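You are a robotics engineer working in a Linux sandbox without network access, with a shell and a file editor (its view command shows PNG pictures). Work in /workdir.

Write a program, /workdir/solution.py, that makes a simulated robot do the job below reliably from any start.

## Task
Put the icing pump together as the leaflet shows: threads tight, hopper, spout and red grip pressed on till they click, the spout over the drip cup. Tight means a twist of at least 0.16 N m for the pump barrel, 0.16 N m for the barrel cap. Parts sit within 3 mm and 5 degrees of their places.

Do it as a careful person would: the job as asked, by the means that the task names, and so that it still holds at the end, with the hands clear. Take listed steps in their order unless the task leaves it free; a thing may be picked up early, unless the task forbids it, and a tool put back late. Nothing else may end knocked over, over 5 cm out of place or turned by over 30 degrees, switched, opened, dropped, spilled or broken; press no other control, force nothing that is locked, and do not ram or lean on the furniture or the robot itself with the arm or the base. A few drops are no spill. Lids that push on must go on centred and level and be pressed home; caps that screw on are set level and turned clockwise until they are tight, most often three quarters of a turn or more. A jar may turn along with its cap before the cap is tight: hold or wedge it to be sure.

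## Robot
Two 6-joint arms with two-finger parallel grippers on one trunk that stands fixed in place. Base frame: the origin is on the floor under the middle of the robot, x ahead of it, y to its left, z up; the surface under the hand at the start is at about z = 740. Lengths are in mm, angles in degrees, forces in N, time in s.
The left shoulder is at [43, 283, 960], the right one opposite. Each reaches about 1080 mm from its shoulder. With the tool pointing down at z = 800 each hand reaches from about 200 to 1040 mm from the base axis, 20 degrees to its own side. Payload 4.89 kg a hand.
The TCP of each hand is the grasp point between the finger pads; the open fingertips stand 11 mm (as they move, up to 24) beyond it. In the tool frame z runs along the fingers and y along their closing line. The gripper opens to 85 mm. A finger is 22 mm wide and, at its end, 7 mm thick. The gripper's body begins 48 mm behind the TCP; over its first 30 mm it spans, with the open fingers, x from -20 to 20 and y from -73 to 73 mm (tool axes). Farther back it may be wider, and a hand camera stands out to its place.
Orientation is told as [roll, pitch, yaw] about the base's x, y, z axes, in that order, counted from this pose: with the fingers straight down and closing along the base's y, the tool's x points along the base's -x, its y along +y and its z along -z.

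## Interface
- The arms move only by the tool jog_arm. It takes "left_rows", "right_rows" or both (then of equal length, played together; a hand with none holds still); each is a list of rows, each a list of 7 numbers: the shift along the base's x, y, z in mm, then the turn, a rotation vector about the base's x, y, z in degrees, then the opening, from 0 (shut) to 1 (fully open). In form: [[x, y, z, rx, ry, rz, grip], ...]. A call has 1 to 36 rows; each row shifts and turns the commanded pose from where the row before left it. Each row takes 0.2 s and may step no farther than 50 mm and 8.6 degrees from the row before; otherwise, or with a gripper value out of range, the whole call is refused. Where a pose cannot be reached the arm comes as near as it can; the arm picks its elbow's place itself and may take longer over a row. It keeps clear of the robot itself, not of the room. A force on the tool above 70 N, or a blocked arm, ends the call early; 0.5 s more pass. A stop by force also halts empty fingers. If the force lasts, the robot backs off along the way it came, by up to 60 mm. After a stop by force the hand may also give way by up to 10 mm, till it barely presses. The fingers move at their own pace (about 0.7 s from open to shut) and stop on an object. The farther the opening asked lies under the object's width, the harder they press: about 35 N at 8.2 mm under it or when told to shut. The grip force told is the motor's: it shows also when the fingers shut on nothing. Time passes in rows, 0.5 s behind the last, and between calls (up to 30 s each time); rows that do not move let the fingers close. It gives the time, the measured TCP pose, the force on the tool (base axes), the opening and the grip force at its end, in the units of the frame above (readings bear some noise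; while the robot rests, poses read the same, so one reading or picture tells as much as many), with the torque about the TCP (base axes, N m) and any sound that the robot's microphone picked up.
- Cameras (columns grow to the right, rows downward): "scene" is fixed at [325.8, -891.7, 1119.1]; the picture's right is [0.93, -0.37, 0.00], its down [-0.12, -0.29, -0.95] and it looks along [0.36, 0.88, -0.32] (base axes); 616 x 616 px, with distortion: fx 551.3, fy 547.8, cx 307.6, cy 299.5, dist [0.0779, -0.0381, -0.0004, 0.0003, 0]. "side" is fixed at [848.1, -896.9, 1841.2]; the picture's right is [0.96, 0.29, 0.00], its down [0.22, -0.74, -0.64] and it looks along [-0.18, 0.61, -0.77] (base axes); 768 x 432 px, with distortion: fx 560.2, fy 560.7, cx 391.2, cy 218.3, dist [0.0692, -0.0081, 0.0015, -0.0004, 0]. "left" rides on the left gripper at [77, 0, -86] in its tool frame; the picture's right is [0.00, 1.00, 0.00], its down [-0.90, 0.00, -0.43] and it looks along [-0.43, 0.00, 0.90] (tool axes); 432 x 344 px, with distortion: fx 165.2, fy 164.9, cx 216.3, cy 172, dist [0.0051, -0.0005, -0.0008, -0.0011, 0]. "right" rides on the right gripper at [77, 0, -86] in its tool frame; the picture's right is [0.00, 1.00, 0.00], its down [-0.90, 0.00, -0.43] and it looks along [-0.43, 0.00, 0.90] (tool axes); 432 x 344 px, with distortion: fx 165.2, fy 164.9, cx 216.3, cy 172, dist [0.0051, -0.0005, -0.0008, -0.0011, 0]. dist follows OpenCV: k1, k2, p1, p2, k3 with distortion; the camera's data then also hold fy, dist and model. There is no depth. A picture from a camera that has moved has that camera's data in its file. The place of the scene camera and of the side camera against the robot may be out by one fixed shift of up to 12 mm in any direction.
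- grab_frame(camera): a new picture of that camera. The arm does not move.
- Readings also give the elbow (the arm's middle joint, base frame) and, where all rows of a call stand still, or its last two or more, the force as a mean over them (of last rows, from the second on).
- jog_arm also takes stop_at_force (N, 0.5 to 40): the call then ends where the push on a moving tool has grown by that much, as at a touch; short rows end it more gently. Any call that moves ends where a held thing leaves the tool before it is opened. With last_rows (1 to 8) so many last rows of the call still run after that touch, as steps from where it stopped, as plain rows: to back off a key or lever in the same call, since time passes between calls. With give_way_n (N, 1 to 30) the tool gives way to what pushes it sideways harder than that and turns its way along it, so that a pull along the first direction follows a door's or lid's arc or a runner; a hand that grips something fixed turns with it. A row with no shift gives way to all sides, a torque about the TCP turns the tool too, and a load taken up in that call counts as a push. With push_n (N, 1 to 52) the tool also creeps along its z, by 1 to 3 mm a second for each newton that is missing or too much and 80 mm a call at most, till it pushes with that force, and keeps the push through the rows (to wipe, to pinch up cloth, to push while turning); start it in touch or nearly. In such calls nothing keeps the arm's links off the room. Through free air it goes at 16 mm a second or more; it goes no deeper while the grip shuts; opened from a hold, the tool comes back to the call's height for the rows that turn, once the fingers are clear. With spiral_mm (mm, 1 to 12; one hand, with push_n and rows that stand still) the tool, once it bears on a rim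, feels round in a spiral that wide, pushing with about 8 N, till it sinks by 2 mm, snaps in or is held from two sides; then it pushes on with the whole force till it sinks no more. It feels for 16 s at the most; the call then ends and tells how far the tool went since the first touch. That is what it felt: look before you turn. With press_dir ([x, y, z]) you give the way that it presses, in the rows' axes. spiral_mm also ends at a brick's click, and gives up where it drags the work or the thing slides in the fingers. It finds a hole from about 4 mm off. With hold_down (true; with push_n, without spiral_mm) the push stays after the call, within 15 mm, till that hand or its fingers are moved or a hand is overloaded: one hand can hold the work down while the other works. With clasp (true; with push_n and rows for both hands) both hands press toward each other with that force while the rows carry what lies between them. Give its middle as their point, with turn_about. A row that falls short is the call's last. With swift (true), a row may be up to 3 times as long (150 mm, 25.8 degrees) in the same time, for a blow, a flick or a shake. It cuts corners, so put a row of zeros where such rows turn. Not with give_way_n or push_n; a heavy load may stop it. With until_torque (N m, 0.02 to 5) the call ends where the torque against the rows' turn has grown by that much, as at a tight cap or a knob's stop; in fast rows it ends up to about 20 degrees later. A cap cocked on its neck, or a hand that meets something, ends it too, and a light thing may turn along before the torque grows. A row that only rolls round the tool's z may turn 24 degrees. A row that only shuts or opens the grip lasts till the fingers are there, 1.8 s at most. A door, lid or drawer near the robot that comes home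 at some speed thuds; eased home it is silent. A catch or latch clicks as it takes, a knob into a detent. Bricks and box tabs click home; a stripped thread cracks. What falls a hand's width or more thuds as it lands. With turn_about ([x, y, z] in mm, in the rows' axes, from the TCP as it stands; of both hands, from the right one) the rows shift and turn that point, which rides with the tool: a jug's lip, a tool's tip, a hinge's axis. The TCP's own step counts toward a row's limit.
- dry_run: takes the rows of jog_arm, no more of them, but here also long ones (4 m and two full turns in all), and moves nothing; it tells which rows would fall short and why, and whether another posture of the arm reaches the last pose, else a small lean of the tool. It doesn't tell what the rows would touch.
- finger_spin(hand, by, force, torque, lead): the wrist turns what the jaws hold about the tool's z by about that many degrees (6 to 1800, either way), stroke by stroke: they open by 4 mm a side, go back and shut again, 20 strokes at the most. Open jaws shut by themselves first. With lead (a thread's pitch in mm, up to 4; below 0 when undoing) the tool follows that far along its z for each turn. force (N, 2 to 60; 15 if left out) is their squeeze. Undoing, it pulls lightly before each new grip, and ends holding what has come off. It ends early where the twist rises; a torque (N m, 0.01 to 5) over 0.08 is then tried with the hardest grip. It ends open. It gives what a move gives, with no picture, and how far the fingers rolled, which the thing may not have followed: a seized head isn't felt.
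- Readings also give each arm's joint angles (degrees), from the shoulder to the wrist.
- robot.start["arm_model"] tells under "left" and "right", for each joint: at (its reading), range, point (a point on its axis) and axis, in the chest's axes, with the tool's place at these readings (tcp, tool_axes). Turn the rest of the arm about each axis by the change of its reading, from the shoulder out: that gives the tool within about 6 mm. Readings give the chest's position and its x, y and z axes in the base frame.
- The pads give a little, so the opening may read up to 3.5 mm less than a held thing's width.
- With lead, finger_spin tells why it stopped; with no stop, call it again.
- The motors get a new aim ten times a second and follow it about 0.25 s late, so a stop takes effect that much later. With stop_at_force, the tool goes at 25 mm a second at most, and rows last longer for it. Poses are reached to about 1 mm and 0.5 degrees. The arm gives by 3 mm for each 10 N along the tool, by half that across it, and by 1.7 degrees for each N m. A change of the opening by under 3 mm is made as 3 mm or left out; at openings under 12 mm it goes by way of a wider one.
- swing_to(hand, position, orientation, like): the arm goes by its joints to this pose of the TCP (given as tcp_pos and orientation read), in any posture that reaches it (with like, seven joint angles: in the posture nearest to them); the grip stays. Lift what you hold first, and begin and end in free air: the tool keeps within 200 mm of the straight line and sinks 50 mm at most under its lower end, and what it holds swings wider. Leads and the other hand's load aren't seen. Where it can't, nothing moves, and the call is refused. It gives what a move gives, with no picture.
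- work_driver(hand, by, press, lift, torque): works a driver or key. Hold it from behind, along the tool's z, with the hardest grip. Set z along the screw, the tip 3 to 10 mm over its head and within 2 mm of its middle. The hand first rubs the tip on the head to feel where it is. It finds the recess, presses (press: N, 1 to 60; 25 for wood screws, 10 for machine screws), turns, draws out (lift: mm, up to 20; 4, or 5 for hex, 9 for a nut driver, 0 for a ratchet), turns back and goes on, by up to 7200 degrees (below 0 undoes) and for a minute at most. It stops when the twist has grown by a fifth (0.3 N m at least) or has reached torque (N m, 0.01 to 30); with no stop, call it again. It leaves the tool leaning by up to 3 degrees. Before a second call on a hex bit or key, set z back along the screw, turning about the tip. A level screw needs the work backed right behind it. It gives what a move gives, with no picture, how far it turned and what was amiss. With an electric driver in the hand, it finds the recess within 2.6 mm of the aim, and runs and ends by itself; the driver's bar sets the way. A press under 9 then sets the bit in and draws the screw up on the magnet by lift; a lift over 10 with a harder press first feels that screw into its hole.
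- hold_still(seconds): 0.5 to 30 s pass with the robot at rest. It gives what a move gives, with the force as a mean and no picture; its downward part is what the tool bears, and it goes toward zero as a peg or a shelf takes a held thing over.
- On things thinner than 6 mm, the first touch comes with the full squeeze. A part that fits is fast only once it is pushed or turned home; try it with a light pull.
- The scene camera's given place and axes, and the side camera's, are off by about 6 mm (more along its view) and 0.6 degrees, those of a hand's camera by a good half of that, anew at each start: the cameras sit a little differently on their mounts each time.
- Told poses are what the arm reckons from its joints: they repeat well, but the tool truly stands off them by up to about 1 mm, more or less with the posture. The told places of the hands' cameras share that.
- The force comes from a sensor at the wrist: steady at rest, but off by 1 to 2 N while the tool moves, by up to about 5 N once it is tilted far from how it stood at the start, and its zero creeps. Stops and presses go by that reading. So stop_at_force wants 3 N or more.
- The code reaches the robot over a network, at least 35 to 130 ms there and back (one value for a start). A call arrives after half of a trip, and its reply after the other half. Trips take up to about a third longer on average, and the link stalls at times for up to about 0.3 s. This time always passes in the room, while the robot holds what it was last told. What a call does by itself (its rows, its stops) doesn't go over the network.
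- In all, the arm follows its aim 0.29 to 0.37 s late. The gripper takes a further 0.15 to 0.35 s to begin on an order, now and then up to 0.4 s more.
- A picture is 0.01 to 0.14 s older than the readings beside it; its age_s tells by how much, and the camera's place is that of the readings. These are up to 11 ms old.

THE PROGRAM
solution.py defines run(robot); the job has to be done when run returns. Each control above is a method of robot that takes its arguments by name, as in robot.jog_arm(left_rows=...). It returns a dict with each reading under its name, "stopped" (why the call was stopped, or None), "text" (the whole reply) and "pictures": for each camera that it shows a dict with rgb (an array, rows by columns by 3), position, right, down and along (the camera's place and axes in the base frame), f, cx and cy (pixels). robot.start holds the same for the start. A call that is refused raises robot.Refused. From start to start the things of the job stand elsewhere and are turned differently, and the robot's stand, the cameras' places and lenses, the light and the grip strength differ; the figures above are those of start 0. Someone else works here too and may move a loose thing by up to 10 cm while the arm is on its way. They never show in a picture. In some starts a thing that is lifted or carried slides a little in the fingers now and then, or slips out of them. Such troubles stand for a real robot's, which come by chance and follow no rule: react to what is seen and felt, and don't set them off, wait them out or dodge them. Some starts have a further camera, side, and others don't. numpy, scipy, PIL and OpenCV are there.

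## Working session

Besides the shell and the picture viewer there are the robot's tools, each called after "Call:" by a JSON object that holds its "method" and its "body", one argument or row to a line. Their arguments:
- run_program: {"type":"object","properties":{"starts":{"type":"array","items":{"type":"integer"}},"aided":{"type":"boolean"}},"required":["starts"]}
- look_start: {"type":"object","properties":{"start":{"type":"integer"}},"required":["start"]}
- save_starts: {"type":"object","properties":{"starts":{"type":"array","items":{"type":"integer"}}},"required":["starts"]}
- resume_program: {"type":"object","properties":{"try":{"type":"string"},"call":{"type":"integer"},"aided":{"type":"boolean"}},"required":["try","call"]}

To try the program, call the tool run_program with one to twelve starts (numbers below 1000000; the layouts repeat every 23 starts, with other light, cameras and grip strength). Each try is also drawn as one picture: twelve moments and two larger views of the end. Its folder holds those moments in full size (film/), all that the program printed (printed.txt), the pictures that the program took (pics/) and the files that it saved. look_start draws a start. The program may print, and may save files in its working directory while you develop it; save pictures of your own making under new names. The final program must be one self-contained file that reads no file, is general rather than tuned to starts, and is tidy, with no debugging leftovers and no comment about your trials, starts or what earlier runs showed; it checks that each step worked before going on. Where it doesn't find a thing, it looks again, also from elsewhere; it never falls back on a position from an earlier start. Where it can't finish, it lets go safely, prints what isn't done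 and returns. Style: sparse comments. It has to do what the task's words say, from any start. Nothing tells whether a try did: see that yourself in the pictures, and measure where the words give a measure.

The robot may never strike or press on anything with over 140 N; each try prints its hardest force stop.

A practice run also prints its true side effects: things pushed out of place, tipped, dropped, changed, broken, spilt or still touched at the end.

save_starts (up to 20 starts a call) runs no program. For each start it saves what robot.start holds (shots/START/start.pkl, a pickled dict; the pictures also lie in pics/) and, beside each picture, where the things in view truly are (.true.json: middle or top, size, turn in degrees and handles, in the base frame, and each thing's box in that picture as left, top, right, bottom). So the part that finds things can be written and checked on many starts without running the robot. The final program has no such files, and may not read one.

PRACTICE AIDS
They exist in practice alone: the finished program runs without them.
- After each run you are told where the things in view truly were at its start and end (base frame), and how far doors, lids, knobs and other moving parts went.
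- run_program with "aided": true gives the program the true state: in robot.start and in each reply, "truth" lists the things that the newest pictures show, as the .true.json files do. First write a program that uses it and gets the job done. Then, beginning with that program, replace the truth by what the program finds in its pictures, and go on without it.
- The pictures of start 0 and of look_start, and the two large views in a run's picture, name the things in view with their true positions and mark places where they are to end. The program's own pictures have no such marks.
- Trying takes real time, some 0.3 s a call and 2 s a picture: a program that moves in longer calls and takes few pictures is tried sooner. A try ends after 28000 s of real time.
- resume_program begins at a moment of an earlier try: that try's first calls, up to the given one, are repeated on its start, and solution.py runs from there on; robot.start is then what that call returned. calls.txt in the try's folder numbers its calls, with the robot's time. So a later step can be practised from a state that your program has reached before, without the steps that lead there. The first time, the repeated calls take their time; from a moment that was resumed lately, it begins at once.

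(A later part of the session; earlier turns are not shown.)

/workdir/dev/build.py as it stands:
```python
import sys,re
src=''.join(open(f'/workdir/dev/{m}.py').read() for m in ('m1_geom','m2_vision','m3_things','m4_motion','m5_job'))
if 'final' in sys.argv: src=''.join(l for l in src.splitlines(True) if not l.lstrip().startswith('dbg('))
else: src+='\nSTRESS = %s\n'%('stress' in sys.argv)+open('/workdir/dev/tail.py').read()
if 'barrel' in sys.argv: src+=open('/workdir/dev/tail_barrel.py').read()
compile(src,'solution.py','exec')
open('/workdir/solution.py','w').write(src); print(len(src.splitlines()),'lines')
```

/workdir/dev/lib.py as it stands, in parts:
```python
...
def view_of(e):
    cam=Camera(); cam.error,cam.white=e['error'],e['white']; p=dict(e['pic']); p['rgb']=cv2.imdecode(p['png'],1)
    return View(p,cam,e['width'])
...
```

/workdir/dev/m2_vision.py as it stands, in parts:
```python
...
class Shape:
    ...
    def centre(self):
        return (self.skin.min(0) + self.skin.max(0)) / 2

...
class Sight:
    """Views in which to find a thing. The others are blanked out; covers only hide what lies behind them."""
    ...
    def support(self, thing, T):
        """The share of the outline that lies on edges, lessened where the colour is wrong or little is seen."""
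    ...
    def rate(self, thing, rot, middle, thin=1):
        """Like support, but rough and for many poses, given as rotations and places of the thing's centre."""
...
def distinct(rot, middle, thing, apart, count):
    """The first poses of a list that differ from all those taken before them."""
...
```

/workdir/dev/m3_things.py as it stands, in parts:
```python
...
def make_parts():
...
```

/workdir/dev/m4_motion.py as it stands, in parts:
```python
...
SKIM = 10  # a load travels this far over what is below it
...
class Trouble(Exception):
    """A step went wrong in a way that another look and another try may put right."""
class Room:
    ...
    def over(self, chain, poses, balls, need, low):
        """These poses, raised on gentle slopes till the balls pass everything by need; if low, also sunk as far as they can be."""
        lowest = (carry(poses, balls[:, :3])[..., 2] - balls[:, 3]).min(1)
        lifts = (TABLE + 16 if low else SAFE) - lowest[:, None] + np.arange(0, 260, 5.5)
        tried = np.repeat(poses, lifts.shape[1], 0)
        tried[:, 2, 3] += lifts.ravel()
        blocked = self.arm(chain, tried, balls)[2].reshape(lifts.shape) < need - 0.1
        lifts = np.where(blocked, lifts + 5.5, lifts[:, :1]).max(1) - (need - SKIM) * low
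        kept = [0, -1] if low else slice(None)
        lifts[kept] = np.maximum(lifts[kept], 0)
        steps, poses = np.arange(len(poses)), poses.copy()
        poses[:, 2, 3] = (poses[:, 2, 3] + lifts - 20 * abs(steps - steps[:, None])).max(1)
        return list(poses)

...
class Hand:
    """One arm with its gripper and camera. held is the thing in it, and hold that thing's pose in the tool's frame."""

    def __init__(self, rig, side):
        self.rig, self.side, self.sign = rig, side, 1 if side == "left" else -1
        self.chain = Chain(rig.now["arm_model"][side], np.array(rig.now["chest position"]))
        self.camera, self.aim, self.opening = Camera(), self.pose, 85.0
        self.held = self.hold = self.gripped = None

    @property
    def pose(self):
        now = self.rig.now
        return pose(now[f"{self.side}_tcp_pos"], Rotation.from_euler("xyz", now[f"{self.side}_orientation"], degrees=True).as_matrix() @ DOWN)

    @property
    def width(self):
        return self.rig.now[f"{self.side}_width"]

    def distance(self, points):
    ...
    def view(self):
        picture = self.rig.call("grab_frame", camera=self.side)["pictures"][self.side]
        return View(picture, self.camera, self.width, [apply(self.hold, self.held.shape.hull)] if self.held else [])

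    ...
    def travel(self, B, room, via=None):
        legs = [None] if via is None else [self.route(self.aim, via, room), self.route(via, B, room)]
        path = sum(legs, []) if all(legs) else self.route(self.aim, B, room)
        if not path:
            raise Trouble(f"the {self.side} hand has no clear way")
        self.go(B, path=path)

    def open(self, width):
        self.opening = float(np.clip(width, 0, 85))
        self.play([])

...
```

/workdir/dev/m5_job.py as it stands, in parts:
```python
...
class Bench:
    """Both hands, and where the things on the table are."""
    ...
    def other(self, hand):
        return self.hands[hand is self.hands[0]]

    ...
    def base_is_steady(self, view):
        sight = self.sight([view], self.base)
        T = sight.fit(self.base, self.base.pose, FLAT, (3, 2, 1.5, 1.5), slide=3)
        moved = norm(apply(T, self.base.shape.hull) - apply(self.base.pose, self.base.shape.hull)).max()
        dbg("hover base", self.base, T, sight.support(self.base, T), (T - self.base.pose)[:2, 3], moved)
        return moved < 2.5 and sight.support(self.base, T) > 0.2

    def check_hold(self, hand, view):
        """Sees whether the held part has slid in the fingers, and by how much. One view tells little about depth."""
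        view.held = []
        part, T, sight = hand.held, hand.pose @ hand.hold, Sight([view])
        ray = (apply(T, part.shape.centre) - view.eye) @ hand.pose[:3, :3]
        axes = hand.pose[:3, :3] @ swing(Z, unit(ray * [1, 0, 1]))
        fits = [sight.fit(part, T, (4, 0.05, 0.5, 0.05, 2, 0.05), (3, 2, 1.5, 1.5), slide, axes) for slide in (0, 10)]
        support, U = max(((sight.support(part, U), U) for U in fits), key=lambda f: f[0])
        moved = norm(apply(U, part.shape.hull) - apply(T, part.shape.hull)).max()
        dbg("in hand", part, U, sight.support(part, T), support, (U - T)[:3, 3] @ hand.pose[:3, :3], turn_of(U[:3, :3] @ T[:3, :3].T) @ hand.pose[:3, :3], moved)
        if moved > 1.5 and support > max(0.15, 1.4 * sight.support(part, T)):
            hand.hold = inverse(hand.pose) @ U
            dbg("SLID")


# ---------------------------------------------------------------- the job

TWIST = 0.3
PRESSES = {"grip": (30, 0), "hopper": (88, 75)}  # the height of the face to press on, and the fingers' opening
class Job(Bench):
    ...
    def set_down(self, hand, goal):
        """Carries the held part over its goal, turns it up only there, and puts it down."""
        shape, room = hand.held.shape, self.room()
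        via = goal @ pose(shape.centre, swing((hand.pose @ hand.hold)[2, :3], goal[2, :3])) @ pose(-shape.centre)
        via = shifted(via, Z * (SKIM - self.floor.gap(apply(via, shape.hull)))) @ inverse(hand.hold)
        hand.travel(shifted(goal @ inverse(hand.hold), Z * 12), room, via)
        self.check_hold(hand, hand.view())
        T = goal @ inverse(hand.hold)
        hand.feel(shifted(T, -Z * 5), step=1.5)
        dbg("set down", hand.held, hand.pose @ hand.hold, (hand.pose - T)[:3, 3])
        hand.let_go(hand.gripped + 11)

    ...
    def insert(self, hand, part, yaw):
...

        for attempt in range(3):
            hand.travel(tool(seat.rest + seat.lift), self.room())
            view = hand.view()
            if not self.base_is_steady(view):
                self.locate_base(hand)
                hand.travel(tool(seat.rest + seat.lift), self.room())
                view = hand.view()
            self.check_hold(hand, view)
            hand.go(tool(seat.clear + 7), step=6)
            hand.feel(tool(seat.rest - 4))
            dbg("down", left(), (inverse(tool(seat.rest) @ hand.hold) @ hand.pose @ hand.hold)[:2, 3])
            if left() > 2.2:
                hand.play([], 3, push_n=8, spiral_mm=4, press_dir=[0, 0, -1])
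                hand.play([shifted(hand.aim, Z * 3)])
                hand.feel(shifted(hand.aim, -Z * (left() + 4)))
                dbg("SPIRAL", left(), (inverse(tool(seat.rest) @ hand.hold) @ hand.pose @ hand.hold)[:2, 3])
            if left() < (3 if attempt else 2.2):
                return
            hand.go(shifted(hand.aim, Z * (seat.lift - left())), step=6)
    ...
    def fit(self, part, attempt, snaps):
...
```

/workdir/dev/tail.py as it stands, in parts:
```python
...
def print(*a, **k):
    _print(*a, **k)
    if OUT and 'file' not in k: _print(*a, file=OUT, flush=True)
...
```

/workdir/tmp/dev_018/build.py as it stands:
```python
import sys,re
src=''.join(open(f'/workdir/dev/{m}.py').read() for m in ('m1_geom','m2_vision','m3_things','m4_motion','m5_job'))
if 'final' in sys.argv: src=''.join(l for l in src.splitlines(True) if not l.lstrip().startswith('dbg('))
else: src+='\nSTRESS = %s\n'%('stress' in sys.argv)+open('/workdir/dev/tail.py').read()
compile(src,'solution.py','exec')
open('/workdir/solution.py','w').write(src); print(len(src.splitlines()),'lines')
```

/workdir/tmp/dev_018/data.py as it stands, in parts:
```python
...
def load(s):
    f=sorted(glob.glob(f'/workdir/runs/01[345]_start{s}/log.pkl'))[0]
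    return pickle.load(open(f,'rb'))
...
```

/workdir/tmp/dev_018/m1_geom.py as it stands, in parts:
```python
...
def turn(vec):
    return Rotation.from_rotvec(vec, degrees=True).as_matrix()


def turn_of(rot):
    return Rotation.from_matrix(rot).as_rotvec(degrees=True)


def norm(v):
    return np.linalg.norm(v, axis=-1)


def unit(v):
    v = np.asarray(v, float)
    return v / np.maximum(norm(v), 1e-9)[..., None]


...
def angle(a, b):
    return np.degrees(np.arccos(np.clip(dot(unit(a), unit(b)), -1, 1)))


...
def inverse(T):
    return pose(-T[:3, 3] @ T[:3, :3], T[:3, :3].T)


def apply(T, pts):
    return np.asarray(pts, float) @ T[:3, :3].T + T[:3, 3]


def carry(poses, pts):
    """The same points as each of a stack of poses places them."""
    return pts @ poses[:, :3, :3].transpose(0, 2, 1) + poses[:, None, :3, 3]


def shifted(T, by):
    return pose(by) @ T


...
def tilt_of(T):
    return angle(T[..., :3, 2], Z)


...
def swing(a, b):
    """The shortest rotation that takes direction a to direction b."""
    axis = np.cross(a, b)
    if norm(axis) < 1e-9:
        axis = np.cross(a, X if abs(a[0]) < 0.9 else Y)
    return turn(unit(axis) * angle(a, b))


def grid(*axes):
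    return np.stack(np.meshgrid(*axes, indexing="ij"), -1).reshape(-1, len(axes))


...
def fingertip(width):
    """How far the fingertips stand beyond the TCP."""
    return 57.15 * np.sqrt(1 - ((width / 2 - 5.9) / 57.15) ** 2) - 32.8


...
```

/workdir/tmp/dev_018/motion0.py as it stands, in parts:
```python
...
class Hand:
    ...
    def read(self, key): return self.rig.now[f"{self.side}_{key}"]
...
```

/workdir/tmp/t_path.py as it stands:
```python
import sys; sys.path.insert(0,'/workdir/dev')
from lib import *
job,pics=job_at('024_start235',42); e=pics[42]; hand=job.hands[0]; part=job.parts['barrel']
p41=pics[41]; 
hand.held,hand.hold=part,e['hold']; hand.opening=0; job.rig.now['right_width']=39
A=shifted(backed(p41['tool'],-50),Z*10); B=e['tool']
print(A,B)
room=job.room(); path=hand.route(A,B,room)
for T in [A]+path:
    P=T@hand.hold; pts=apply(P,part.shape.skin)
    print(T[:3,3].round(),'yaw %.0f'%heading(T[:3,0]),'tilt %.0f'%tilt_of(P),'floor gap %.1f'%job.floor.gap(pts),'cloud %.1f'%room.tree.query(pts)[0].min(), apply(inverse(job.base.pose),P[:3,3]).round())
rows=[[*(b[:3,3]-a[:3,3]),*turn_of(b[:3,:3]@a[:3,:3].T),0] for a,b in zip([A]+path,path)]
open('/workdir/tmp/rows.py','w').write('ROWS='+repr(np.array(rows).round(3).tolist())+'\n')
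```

```bash
cd /workdir && cat > tmp/ev2.py <<'E'
import pickle,numpy as np,collections,sys
np.set_printoptions(precision=2,suppress=True,linewidth=200)
R=sum((pickle.load(open('/workdir/tmp/hold%d.pkl'%h,'rb')) for h in(0,1)),[]); R.sort(key=lambda r:(r['run'],r['n']))
R=[r for r in R if abs(r['tilt'][0]-r['tt'])<100]
def old(r): return 1 if r['moved'][1]>1.5 and r['sup'][1]>max(.15,1.4*r['sup'][0]) else 0
def mk(k,cap,bonus,floor):
    def f(r):
        sc=[r['sup'][i]/(1+min(r['moved'][i],cap)/k) for i in range(len(r['sup']))]; b=2+int(np.argmax(sc[2:]))
        return b if r['moved'][b]>1.5 and sc[b]>max(floor,bonus*r['sup'][0]) else 0
    return f
def rep(tag,f,show=False):
    E=np.array([[*abs(r['err'][f(r)][[0,2]]),abs(r['tilt'][f(r)]-r['tt'])] for r in R]); V=np.array([r['tooltilt']<8 for r in R])
    print(tag,'x>1.6',(E[V,0]>1.6).sum(),'x>2.5',(E[V,0]>2.5).sum(),'z>2.2',(E[V,1]>2.2).sum(),'z>5',(E[V,1]>5).sum(),'t>4',(E[V,2]>4).sum(),'| others x>2.5',(E[~V,0]>2.5).sum(),'z>3',(E[~V,1]>3).sum(),'t>5',(E[~V,2]>5).sum())
    if show:
        for r,e in zip(R,E):
            if e[0]>2.5 or e[1]>2.6 or e[2]>4: i=f(r); print('   ',r['run'][-12:],r['n'],r['k'],r['name'],'tt%.0f'%r['tooltilt'],r['err'][0][[0,2]].round(1),'%.0f %.2f'%(r['tilt'][0]-r['tt'],r['sup'][0]),'->',i,r['err'][i][[0,2]].round(1),'%.0f %.2f'%(r['tilt'][i]-r['tt'],r['sup'][i]),'best %.2f'%max(r['sup']))
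rep('none',lambda r:0); rep('old',old)
for k,cap in((20,20),(12,12),(12,18),(8,12),(30,30)):
    for bonus in(1.15,1.3,1.5): rep(str((k,cap,bonus)),mk(k,cap,bonus,.1))
rep('',mk(20,20,1.3,.1),True)
E
python tmp/ev2.py
```

```text
none x>1.6 28 x>2.5 11 z>2.2 31 z>5 12 t>4 11 | others x>2.5 8 z>3 3 t>5 1
old x>1.6 30 x>2.5 8 z>2.2 22 z>5 11 t>4 9 | others x>2.5 6 z>3 3 t>5 0
(20, 20, 1.15) x>1.6 18 x>2.5 7 z>2.2 10 z>5 4 t>4 7 | others x>2.5 7 z>3 4 t>5 2
(20, 20, 1.3) x>1.6 19 x>2.5 7 z>2.2 13 z>5 6 t>4 7 | others x>2.5 8 z>3 4 t>5 2
(20, 20, 1.5) x>1.6 21 x>2.5 7 z>2.2 15 z>5 6 t>4 8 | others x>2.5 8 z>3 3 t>5 1
(12, 12, 1.15) x>1.6 18 x>2.5 7 z>2.2 13 z>5 6 t>4 7 | others x>2.5 7 z>3 4 t>5 2
(12, 12, 1.3) x>1.6 21 x>2.5 7 z>2.2 15 z>5 6 t>4 8 | others x>2.5 8 z>3 3 t>5 1
(12, 12, 1.5) x>1.6 23 x>2.5 8 z>2.2 19 z>5 8 t>4 8 | others x>2.5 8 z>3 3 t>5 0
(12, 18, 1.15) x>1.6 18 x>2.5 7 z>2.2 12 z>5 5 t>4 7 | others x>2.5 7 z>3 4 t>5 2
(12, 18, 1.3) x>1.6 22 x>2.5 7 z>2.2 15 z>5 6 t>4 8 | others x>2.5 8 z>3 3 t>5 1
(12, 18, 1.5) x>1.6 23 x>2.5 8 z>2.2 18 z>5 7 t>4 8 | others x>2.5 8 z>3 3 t>5 0
(8, 12, 1.15) x>1.6 22 x>2.5 8 z>2.2 15 z>5 7 t>4 8 | others x>2.5 8 z>3 3 t>5 0
(8, 12, 1.3) x>1.6 26 x>2.5 9 z>2.2 19 z>5 10 t>4 9 | others x>2.5 8 z>3 3 t>5 0
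(8, 12, 1.5) x>1.6 26 x>2.5 9 z>2.2 23 z>5 11 t>4 9 | others x>2.5 8 z>3 3 t>5 0
(30, 30, 1.15) x>1.6 19 x>2.5 6 z>2.2 12 z>5 5 t>4 7 | others x>2.5 7 z>3 4 t>5 2
(30, 30, 1.3) x>1.6 20 x>2.5 7 z>2.2 11 z>5 5 t>4 7 | others x>2.5 7 z>3 4 t>5 2
(30, 30, 1.5) x>1.6 21 x>2.5 7 z>2.2 13 z>5 6 t>4 7 | others x>2.5 8 z>3 4 t>5 2
 x>1.6 19 x>2.5 7 z>2.2 13 z>5 6 t>4 7 | others x>2.5 8 z>3 4 t>5 2
    016_start25 165 2 spout tt5 [-3.1 -7.5] 0 0.17 -> 0 [-3.1 -7.5] 0 0.17 best 0.30
    017_start17 101 0 grip tt35 [-0.5  1.1] -1 0.28 -> 3 [0.3 0.8] 6 0.49 best 0.49
    017_start36 37 0 barrel tt60 [-2.5 -0.3] -3 0.23 -> 0 [-2.5 -0.3] -3 0.23 best 0.38
    018_start33 104 0 grip tt35 [-0.5 -1.1] -3 0.11 -> 2 [-2.6 -0. ] -2 0.54 best 0.58
    018_start33 245 0 cup tt0 [-0.2 -0.4] 0 0.00 -> 3 [ 0.7 -4. ] 2 0.15 best 0.15
    018_start33 274 1 spout tt2 [-3.3  1.7] -1 0.17 -> 0 [-3.3  1.7] -1 0.17 best 0.27
    018_start37 204 0 spout tt0 [ 0.7 -4.7] -8 0.15 -> 0 [ 0.7 -4.7] -8 0.15 best 0.26
    018_start37 210 0 spout tt0 [ -0.2 -13.5] -1 0.19 -> 0 [ -0.2 -13.5] -1 0.19 best 0.36
    018_start37 211 1 spout tt2 [ 3.8 -8.1] -4 0.14 -> 0 [ 3.8 -8.1] -4 0.14 best 0.30
    018_start37 213 3 spout tt2 [ 3.8 -6.7] -4 0.13 -> 2 [ 2.7 -9. ] 1 0.34 best 0.40
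    018_start39 398 0 spout tt0 [ 1.2 -2.8] -2 0.19 -> 0 [ 1.2 -2.8] -2 0.19 best 0.28
    019_start48 37 0 barrel tt60 [24.2  3.5] 0 0.16 -> 0 [24.2  3.5] 0 0.16 best 0.23
    019_start59 37 0 barrel tt60 [-2.5  0. ] -2 0.24 -> 0 [-2.5  0. ] -2 0.24 best 0.34
    024_start231 100 0 cup tt25 [ 0.2 -0.8] 0 0.13 -> 3 [-0.9 -3.6] 6 0.25 best 0.25
    024_start235 116 0 spout tt8 [ 1.2 -1.4] -2 0.20 -> 2 [ 0.6 -2.7] 3 0.36 best 0.36
    024_start235 126 0 spout tt0 [6.9 1.8] -28 0.08 -> 6 [-5.3  4. ] -9 0.24 best 0.24
    024_start235 127 1 spout tt0 [5.4 4.9] -33 0.06 -> 5 [-9.8 14.9] -13 0.21 best 0.21
    024_start235 128 2 spout tt0 [4.3 5.1] -34 0.06 -> 0 [4.3 5.1] -34 0.06 best 0.16
    024_start235 129 3 spout tt0 [1.5 0.7] -33 0.02 -> 0 [1.5 0.7] -33 0.02 best 0.08
    024_start235 137 0 spout tt45 [ 4.6 -5.4] 0 0.21 -> 0 [ 4.6 -5.4] 0 0.21 best 0.29
    024_start240 74 1 inlet valve tt2 [ 2.5 -2.3] -7 0.06 -> 3 [-1.9  2.8] -0 0.26 best 0.26
    024_start240 105 0 spout tt60 [-2.3 -3. ] -1 0.13 -> 3 [-0.8 -4.9] 3 0.25 best 0.25
    024_start244 47 0 piston tt0 [-1.1 -4.6] 0 0.34 -> 0 [-1.1 -4.6] 0 0.34 best 0.47
    024_start244 48 1 piston tt0 [-0.7 -3.5] 0 0.31 -> 0 [-0.7 -3.5] 0 0.31 best 0.47
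    024_start244 107 0 spout tt60 [15.4  0.3] -1 0.08 -> 0 [15.4  0.3] -1 0.08 best 0.16
    024_start244 125 0 spout tt45 [ 3.3 -1.8] 0 0.09 -> 0 [ 3.3 -1.8] 0 0.09 best 0.30
    024_start245 65 0 collar tt50 [-3.1  1.3] -4 0.24 -> 0 [-3.1  1.3] -4 0.24 best 0.54
    024_start249 88 1 ring tt0 [1.1 9.4] -20 0.10 -> 3 [-0.8  1.6] 5 0.47 best 0.47
```

```bash
cd /workdir && cp -r dev tmp/dev_024 && python - <<'E'
p='dev/m5_job.py'; s=open(p).read()
a=s.index('    def check_hold(self, hand, view):'); b=s.index('\n\n# ---------------------------------------------------------------- the job')
s=s[:a]+'''    def check_hold(self, hand, view):
        """Sees whether the held part has slid down or swung round between the fingers, and allows for it."""
        view.held = []
        part, sight, tool, T = hand.held, Sight([view]), hand.pose, hand.pose @ hand.hold
        down, pads = unit(-tool[2, :3] * [1, 0, 1]), tool @ pose(Z * (fingertip(hand.width) - 10))
        moves = grid(np.arange(-60, 61, 5), np.arange(-4, 28, 1.5))
        poses = pads @ np.array([pose(rot=turn(Y * swung)) @ pose(down * slid) for swung, slid in moves]) @ inverse(pads) @ T
        rot, middle = poses[:, :3, :3], carry(poses, part.shape.centre[None])[:, 0]
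        order = np.argsort(-sight.rate(part, rot, middle) / (1 + (moves[:, 0] / 100) ** 2))
        fits = [sight.fit(part, U, (1, 0.05, 6, 0.05, 2, 0.05), (3, 2, 1.5, 1.5), axes=tool[:3, :3] @ swing(Z, down))
                for U in [T, *poses[order[distinct(rot[order], middle[order], part, 4, 4)]]]]
        merit, U = max(((sight.support(part, U) / (1 + min(part.moved(T, U) / 25, 1)), U) for U in fits), key=lambda f: f[0])
        dbg("in hand", part, U, sight.support(part, T), merit, (U - T)[:3, 3] @ tool[:3, :3], turn_of(U[:3, :3] @ T[:3, :3].T) @ tool[:3, :3], part.moved(T, U))
        if part.moved(T, U) > 1.5 and merit > max(0.1, 1.25 * sight.support(part, T)):
            hand.hold = inverse(tool) @ U
            dbg("SLID")
'''+s[b:]
s=s.replace('''        moved = norm(apply(T, self.base.shape.hull) - apply(self.base.pose, self.base.shape.hull)).max()
        dbg("hover base", self.base, T, sight.support(self.base, T), (T - self.base.pose)[:2, 3], moved)
        return moved < 2.5 and''','''        dbg("hover base", self.base, T, sight.support(self.base, T), (T - self.base.pose)[:2, 3], self.base.moved(self.base.pose, T))
        return self.base.moved(self.base.pose, T) < 2.5 and''')
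s=s.replace('''        self.check_hold(hand, hand.view())
        T = goal @ inverse(hand.hold)
''','''        self.check_hold(hand, hand.view())
        T = goal @ inverse(hand.hold)
        if angle(T[:3, 2], hand.aim[:3, 2]) > 8:
            hand.travel(shifted(T, Z * 12), room)
''')
s=s.replace('''            self.check_hold(hand, view)
''','''            self.check_hold(hand, view)
            if angle(hand.hold[:3, 2], -Z) > 8:
                raise Trouble("it has swung round in the fingers")
''')
open(p,'w').write(s)
p='dev/m3_things.py'; s=open(p).read()
s=s.replace('''    @property
    def middle(self):''','''    def moved(self, A, B):
        """The farthest that any of its points goes from the one pose to the other."""
        return norm(apply(B, self.shape.hull) - apply(A, self.shape.hull)).max()

    @property
    def middle(self):''')
open(p,'w').write(s)
p='dev/m4_motion.py'; s=open(p).read()
s=s.replace('''        lifts = np.where(blocked, lifts + 5.5, lifts[:, :1]).max(1) - (need - SKIM) * low
''','''        lifts = np.where(blocked, lifts + 5.5, lifts[:, :1]).max(1) - (need - SKIM) * low
        if low:  # a load that has slid down to the floor must still clear what comes next
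            lifts += np.minimum(np.maximum(np.diff(lowest + lifts, prepend=lowest[0]), 0).cumsum(), SKIM)
''')
open(p,'w').write(s)
E
cat > dev/t_hold3.py <<'E'
exec(open('/workdir/dev/lib.py').read())
import types
P=make_parts(); D=pickle.load(open('/workdir/tmp/inhand.pkl','rb')); half=int(sys.argv[1]); R=[]
def dbg(*a): pass
def cen(n,T): return apply(T,[0,-32.5,39.5] if n=='spout' else P[n].shape.centre)
for d in D[half::2]:
    h=types.SimpleNamespace(held=P[d['name']],pose=d['tool'],hold=d['hold'],width=d['width']); t=d['truth']; A=d['tool'][:3,:3]
    Bench.check_hold(None,h,view_of(d)); out=[d['tool']@d['hold'],d['tool']@h.hold]
    R.append(dict(run=d['run'],n=d['n'],k=d['k'],name=d['name'],err=[(cen(d['name'],U)-t['centre'])@A for U in out],tilt=[tilt_of(U) for U in out],tt=t['tilt'],tooltilt=180-tilt_of(d['tool']),acc=h.hold is not d['hold']))
pickle.dump(R,open('/workdir/tmp/holdb%d.pkl'%half,'wb'))
E
(python dev/t_hold3.py 0 & python dev/t_hold3.py 1; wait); python - <<'E'
import pickle,numpy as np
R=sum((pickle.load(open('/workdir/tmp/holdb%d.pkl'%h,'rb')) for h in(0,1)),[]); R.sort(key=lambda r:(r['run'],r['n'])); R=[r for r in R if abs(r['tilt'][0]-r['tt'])<100]
E=np.array([[*abs(r['err'][1][[0,2]]),abs(r['tilt'][1]-r['tt'])] for r in R]); V=np.array([r['tooltilt']<8 for r in R])
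print(len(R),sum(r['acc'] for r in R),'x>1.6',(E[V,0]>1.6).sum(),'x>2.5',(E[V,0]>2.5).sum(),'z>2.2',(E[V,1]>2.2).sum(),'z>5',(E[V,1]>5).sum(),'t>4',(E[V,2]>4).sum(),'| others x>2.5',(E[~V,0]>2.5).sum(),'z>3',(E[~V,1]>3).sum(),'t>5',(E[~V,2]>5).sum())
for r,e in zip(R,E):
    if r['acc'] and (e[0]>1.6 or e[1]>2.2 or e[2]>2.5): print(r['run'][-12:],r['n'],r['k'],r['name'],'tt%.0f'%r['tooltilt'],*['%s %.0f'%(r['err'][i][[0,2]].round(1),r['tilt'][i]-r['tt']) for i in(0,1)])
E
python tmp/t_path.py | tail -36
```

```text
693 98 x>1.6 19 x>2.5 6 z>2.2 12 z>5 5 t>4 8 | others x>2.5 8 z>3 4 t>5 2
016_start25 165 2 spout tt5 [-3.1 -7.5] 0 [-3.5  0.3] 0
017_start17 101 0 grip tt35 [-0.5  1.1] -1 [0.3 0.9] 6
017_start26 54 0 cap tt0 [-0.1 -0.2] -3 [-0.2  1.5] -3
017_start26 61 1 collar tt4 [-3.4  0.9] 4 [-1.9  1.5] 1
017_start43 71 0 grip tt60 [0.6 0.7] -1 [0.4 0.6] 4
017_start43 112 0 spout tt12 [-1.2  0. ] -4 [-1.7  1.3] -2
018_start0 308 0 outlet valve tt60 [-0.7  0.8] 7 [-2.7  2.7] -2
018_start33 104 0 grip tt35 [-0.5 -1.1] -3 [-2.8 -0. ] -2
018_start33 273 0 spout tt0 [-2.4 -5. ] -5 [-2.4  2.6] -1
018_start37 213 3 spout tt2 [ 3.8 -6.7] -4 [ 2.4 -8. ] 0
019_start53 74 0 grip tt0 [ 0.5 -3.1] 0 [0.  0.2] 4
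019_start57 104 0 spout tt55 [-1.  -1.8] -1 [-0.1 -2.4] 1
024_start231 100 0 cup tt25 [ 0.2 -0.8] 0 [-0.9 -3.6] 6
024_start235 116 0 spout tt8 [ 1.2 -1.4] -2 [ 0.6 -2.5] 2
024_start235 126 0 spout tt0 [6.9 1.8] -28 [-5.2  4.1] -9
024_start235 127 1 spout tt0 [5.4 4.9] -33 [-9.8 14.9] -13
024_start240 73 0 inlet valve tt0 [-0.9 -4.6] 0 [-1.6  1.7] 0
024_start240 74 1 inlet valve tt2 [ 2.5 -2.3] -7 [-1.9  2.9] -0
024_start240 105 0 spout tt60 [-2.3 -3. ] -1 [-0.8 -5. ] 4
024_start245 37 0 barrel tt60 [-2.  -2.5] -2 [-1.8 -1.4] 0
024_start246 92 0 ring tt0 [0.1 0.6] 0 [-0.6  0.7] 3
024_start249 88 1 ring tt0 [1.1 9.4] -20 [-1.1  2.3] 7
[ 439. -209.  823.] yaw 70 tilt 1 floor gap 10.5 cloud 75.1 [-248. -156.   11.]
[ 439. -209.  823.] yaw 70 tilt 1 floor gap 10.5 cloud 75.1 [-248. -156.   11.]
[ 443. -201.  823.] yaw 78 tilt 0 floor gap 10.0 cloud 70.9 [-240. -151.   10.]
[ 447. -192.  823.] yaw 85 tilt 0 floor gap 10.0 cloud 66.7 [-232. -145.   10.]
[ 451. -183.  823.] yaw 93 tilt 0 floor gap 10.0 cloud 62.4 [-225. -140.   10.]
[ 455. -175.  823.] yaw 101 tilt 0 floor gap 10.0 cloud 58.2 [-217. -134.   10.]
[ 460. -166.  823.] yaw 109 tilt 0 floor gap 10.0 cloud 53.9 [-209. -129.   10.]
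[ 464. -157.  823.] yaw 117 tilt 0 floor gap 10.0 cloud 49.7 [-201. -123.   10.]
[ 468. -149.  823.] yaw 125 tilt 0 floor gap 10.0 cloud 45.5 [-193. -117.   10.]
[ 472. -140.  823.] yaw 133 tilt 0 floor gap 10.0 cloud 42.1 [-185. -112.   10.]
[ 476. -131.  823.] yaw 141 tilt 0 floor gap 10.0 cloud 32.8 [-177. -106.   10.]
[ 480. -123.  824.] yaw 149 tilt 0 floor gap 11.0 cloud 23.2 [-169. -100.   11.]
[ 484. -114.  844.] yaw 157 tilt 0 floor gap 31.0 cloud 20.8 [-161.  -95.   31.]
[ 488. -105.  849.] yaw 165 tilt 0 floor gap 36.5 cloud 21.6 [-154.  -89.   37.]
[493. -97. 849.] yaw 173 tilt 0 floor gap 21.2 cloud 21.3 [-146.  -83.   37.]
[497. -88. 849.] yaw -179 tilt 0 floor gap 21.2 cloud 22.6 [-138.  -77.   37.]
[501. -79. 849.] yaw -171 tilt 0 floor gap 21.2 cloud 23.2 [-130.  -72.   37.]
[505. -71. 849.] yaw -163 tilt 0 floor gap 21.1 cloud 21.3 [-122.  -66.   37.]
[509. -62. 849.] yaw -155 tilt 0 floor gap 21.1 cloud 21.2 [-114.  -60.   37.]
[513. -53. 849.] yaw -147 tilt 0 floor gap 21.1 cloud 23.1 [-107.  -54.   37.]
[517. -45. 849.] yaw -139 tilt 0 floor gap 21.1 cloud 24.4 [-99. -49.  37.]
[521. -36. 851.] yaw -131 tilt 0 floor gap 23.1 cloud 20.5 [-91. -43.  39.]
[526. -27. 871.] yaw -123 tilt 0 floor gap 43.1 cloud 18.9 [-83. -37.  59.]
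[530. -19. 882.] yaw -116 tilt 0 floor gap 54.1 cloud 21.0 [-76. -31.  70.]
[534. -10. 884.] yaw -108 tilt 0 floor gap 56.1 cloud 16.1 [-68. -26.  72.]
[538.  -1. 904.] yaw -100 tilt 0 floor gap 42.8 cloud 21.8 [-60. -20.  92.]
[542.   7. 904.] yaw -92 tilt 0 floor gap 42.8 cloud 20.8 [-52. -14.  92.]
[546.  16. 904.] yaw -84 tilt 0 floor gap 42.7 cloud 20.6 [-45.  -9.  92.]
[550.  25. 904.] yaw -76 tilt 0 floor gap 42.7 cloud 21.5 [-37.  -3.  92.]
[554.  34. 899.] yaw -68 tilt 0 floor gap 37.2 cloud 19.6 [-29.   3.  86.]
[559.  42. 893.] yaw -60 tilt 0 floor gap 31.7 cloud 21.0 [-22.   8.  81.]
[563.  51. 893.] yaw -52 tilt 0 floor gap 31.6 cloud 21.7 [-14.  14.  81.]
[567.  60. 893.] yaw -44 tilt 0 floor gap 31.6 cloud 21.6 [-6. 20. 81.]
[571.  68. 893.] yaw -36 tilt 0 floor gap 31.6 cloud 21.6 [ 1. 25. 81.]
[575.  77. 894.] yaw -28 tilt 0 floor gap 33.0 cloud 22.9 [ 9. 31. 82.]
[575.  77. 894.] yaw -28 tilt 0 floor gap 33.0 cloud 22.9 [ 9. 31. 82.]
```

```bash
cd /workdir && python dev/build.py
```

```text
1700 lines
```

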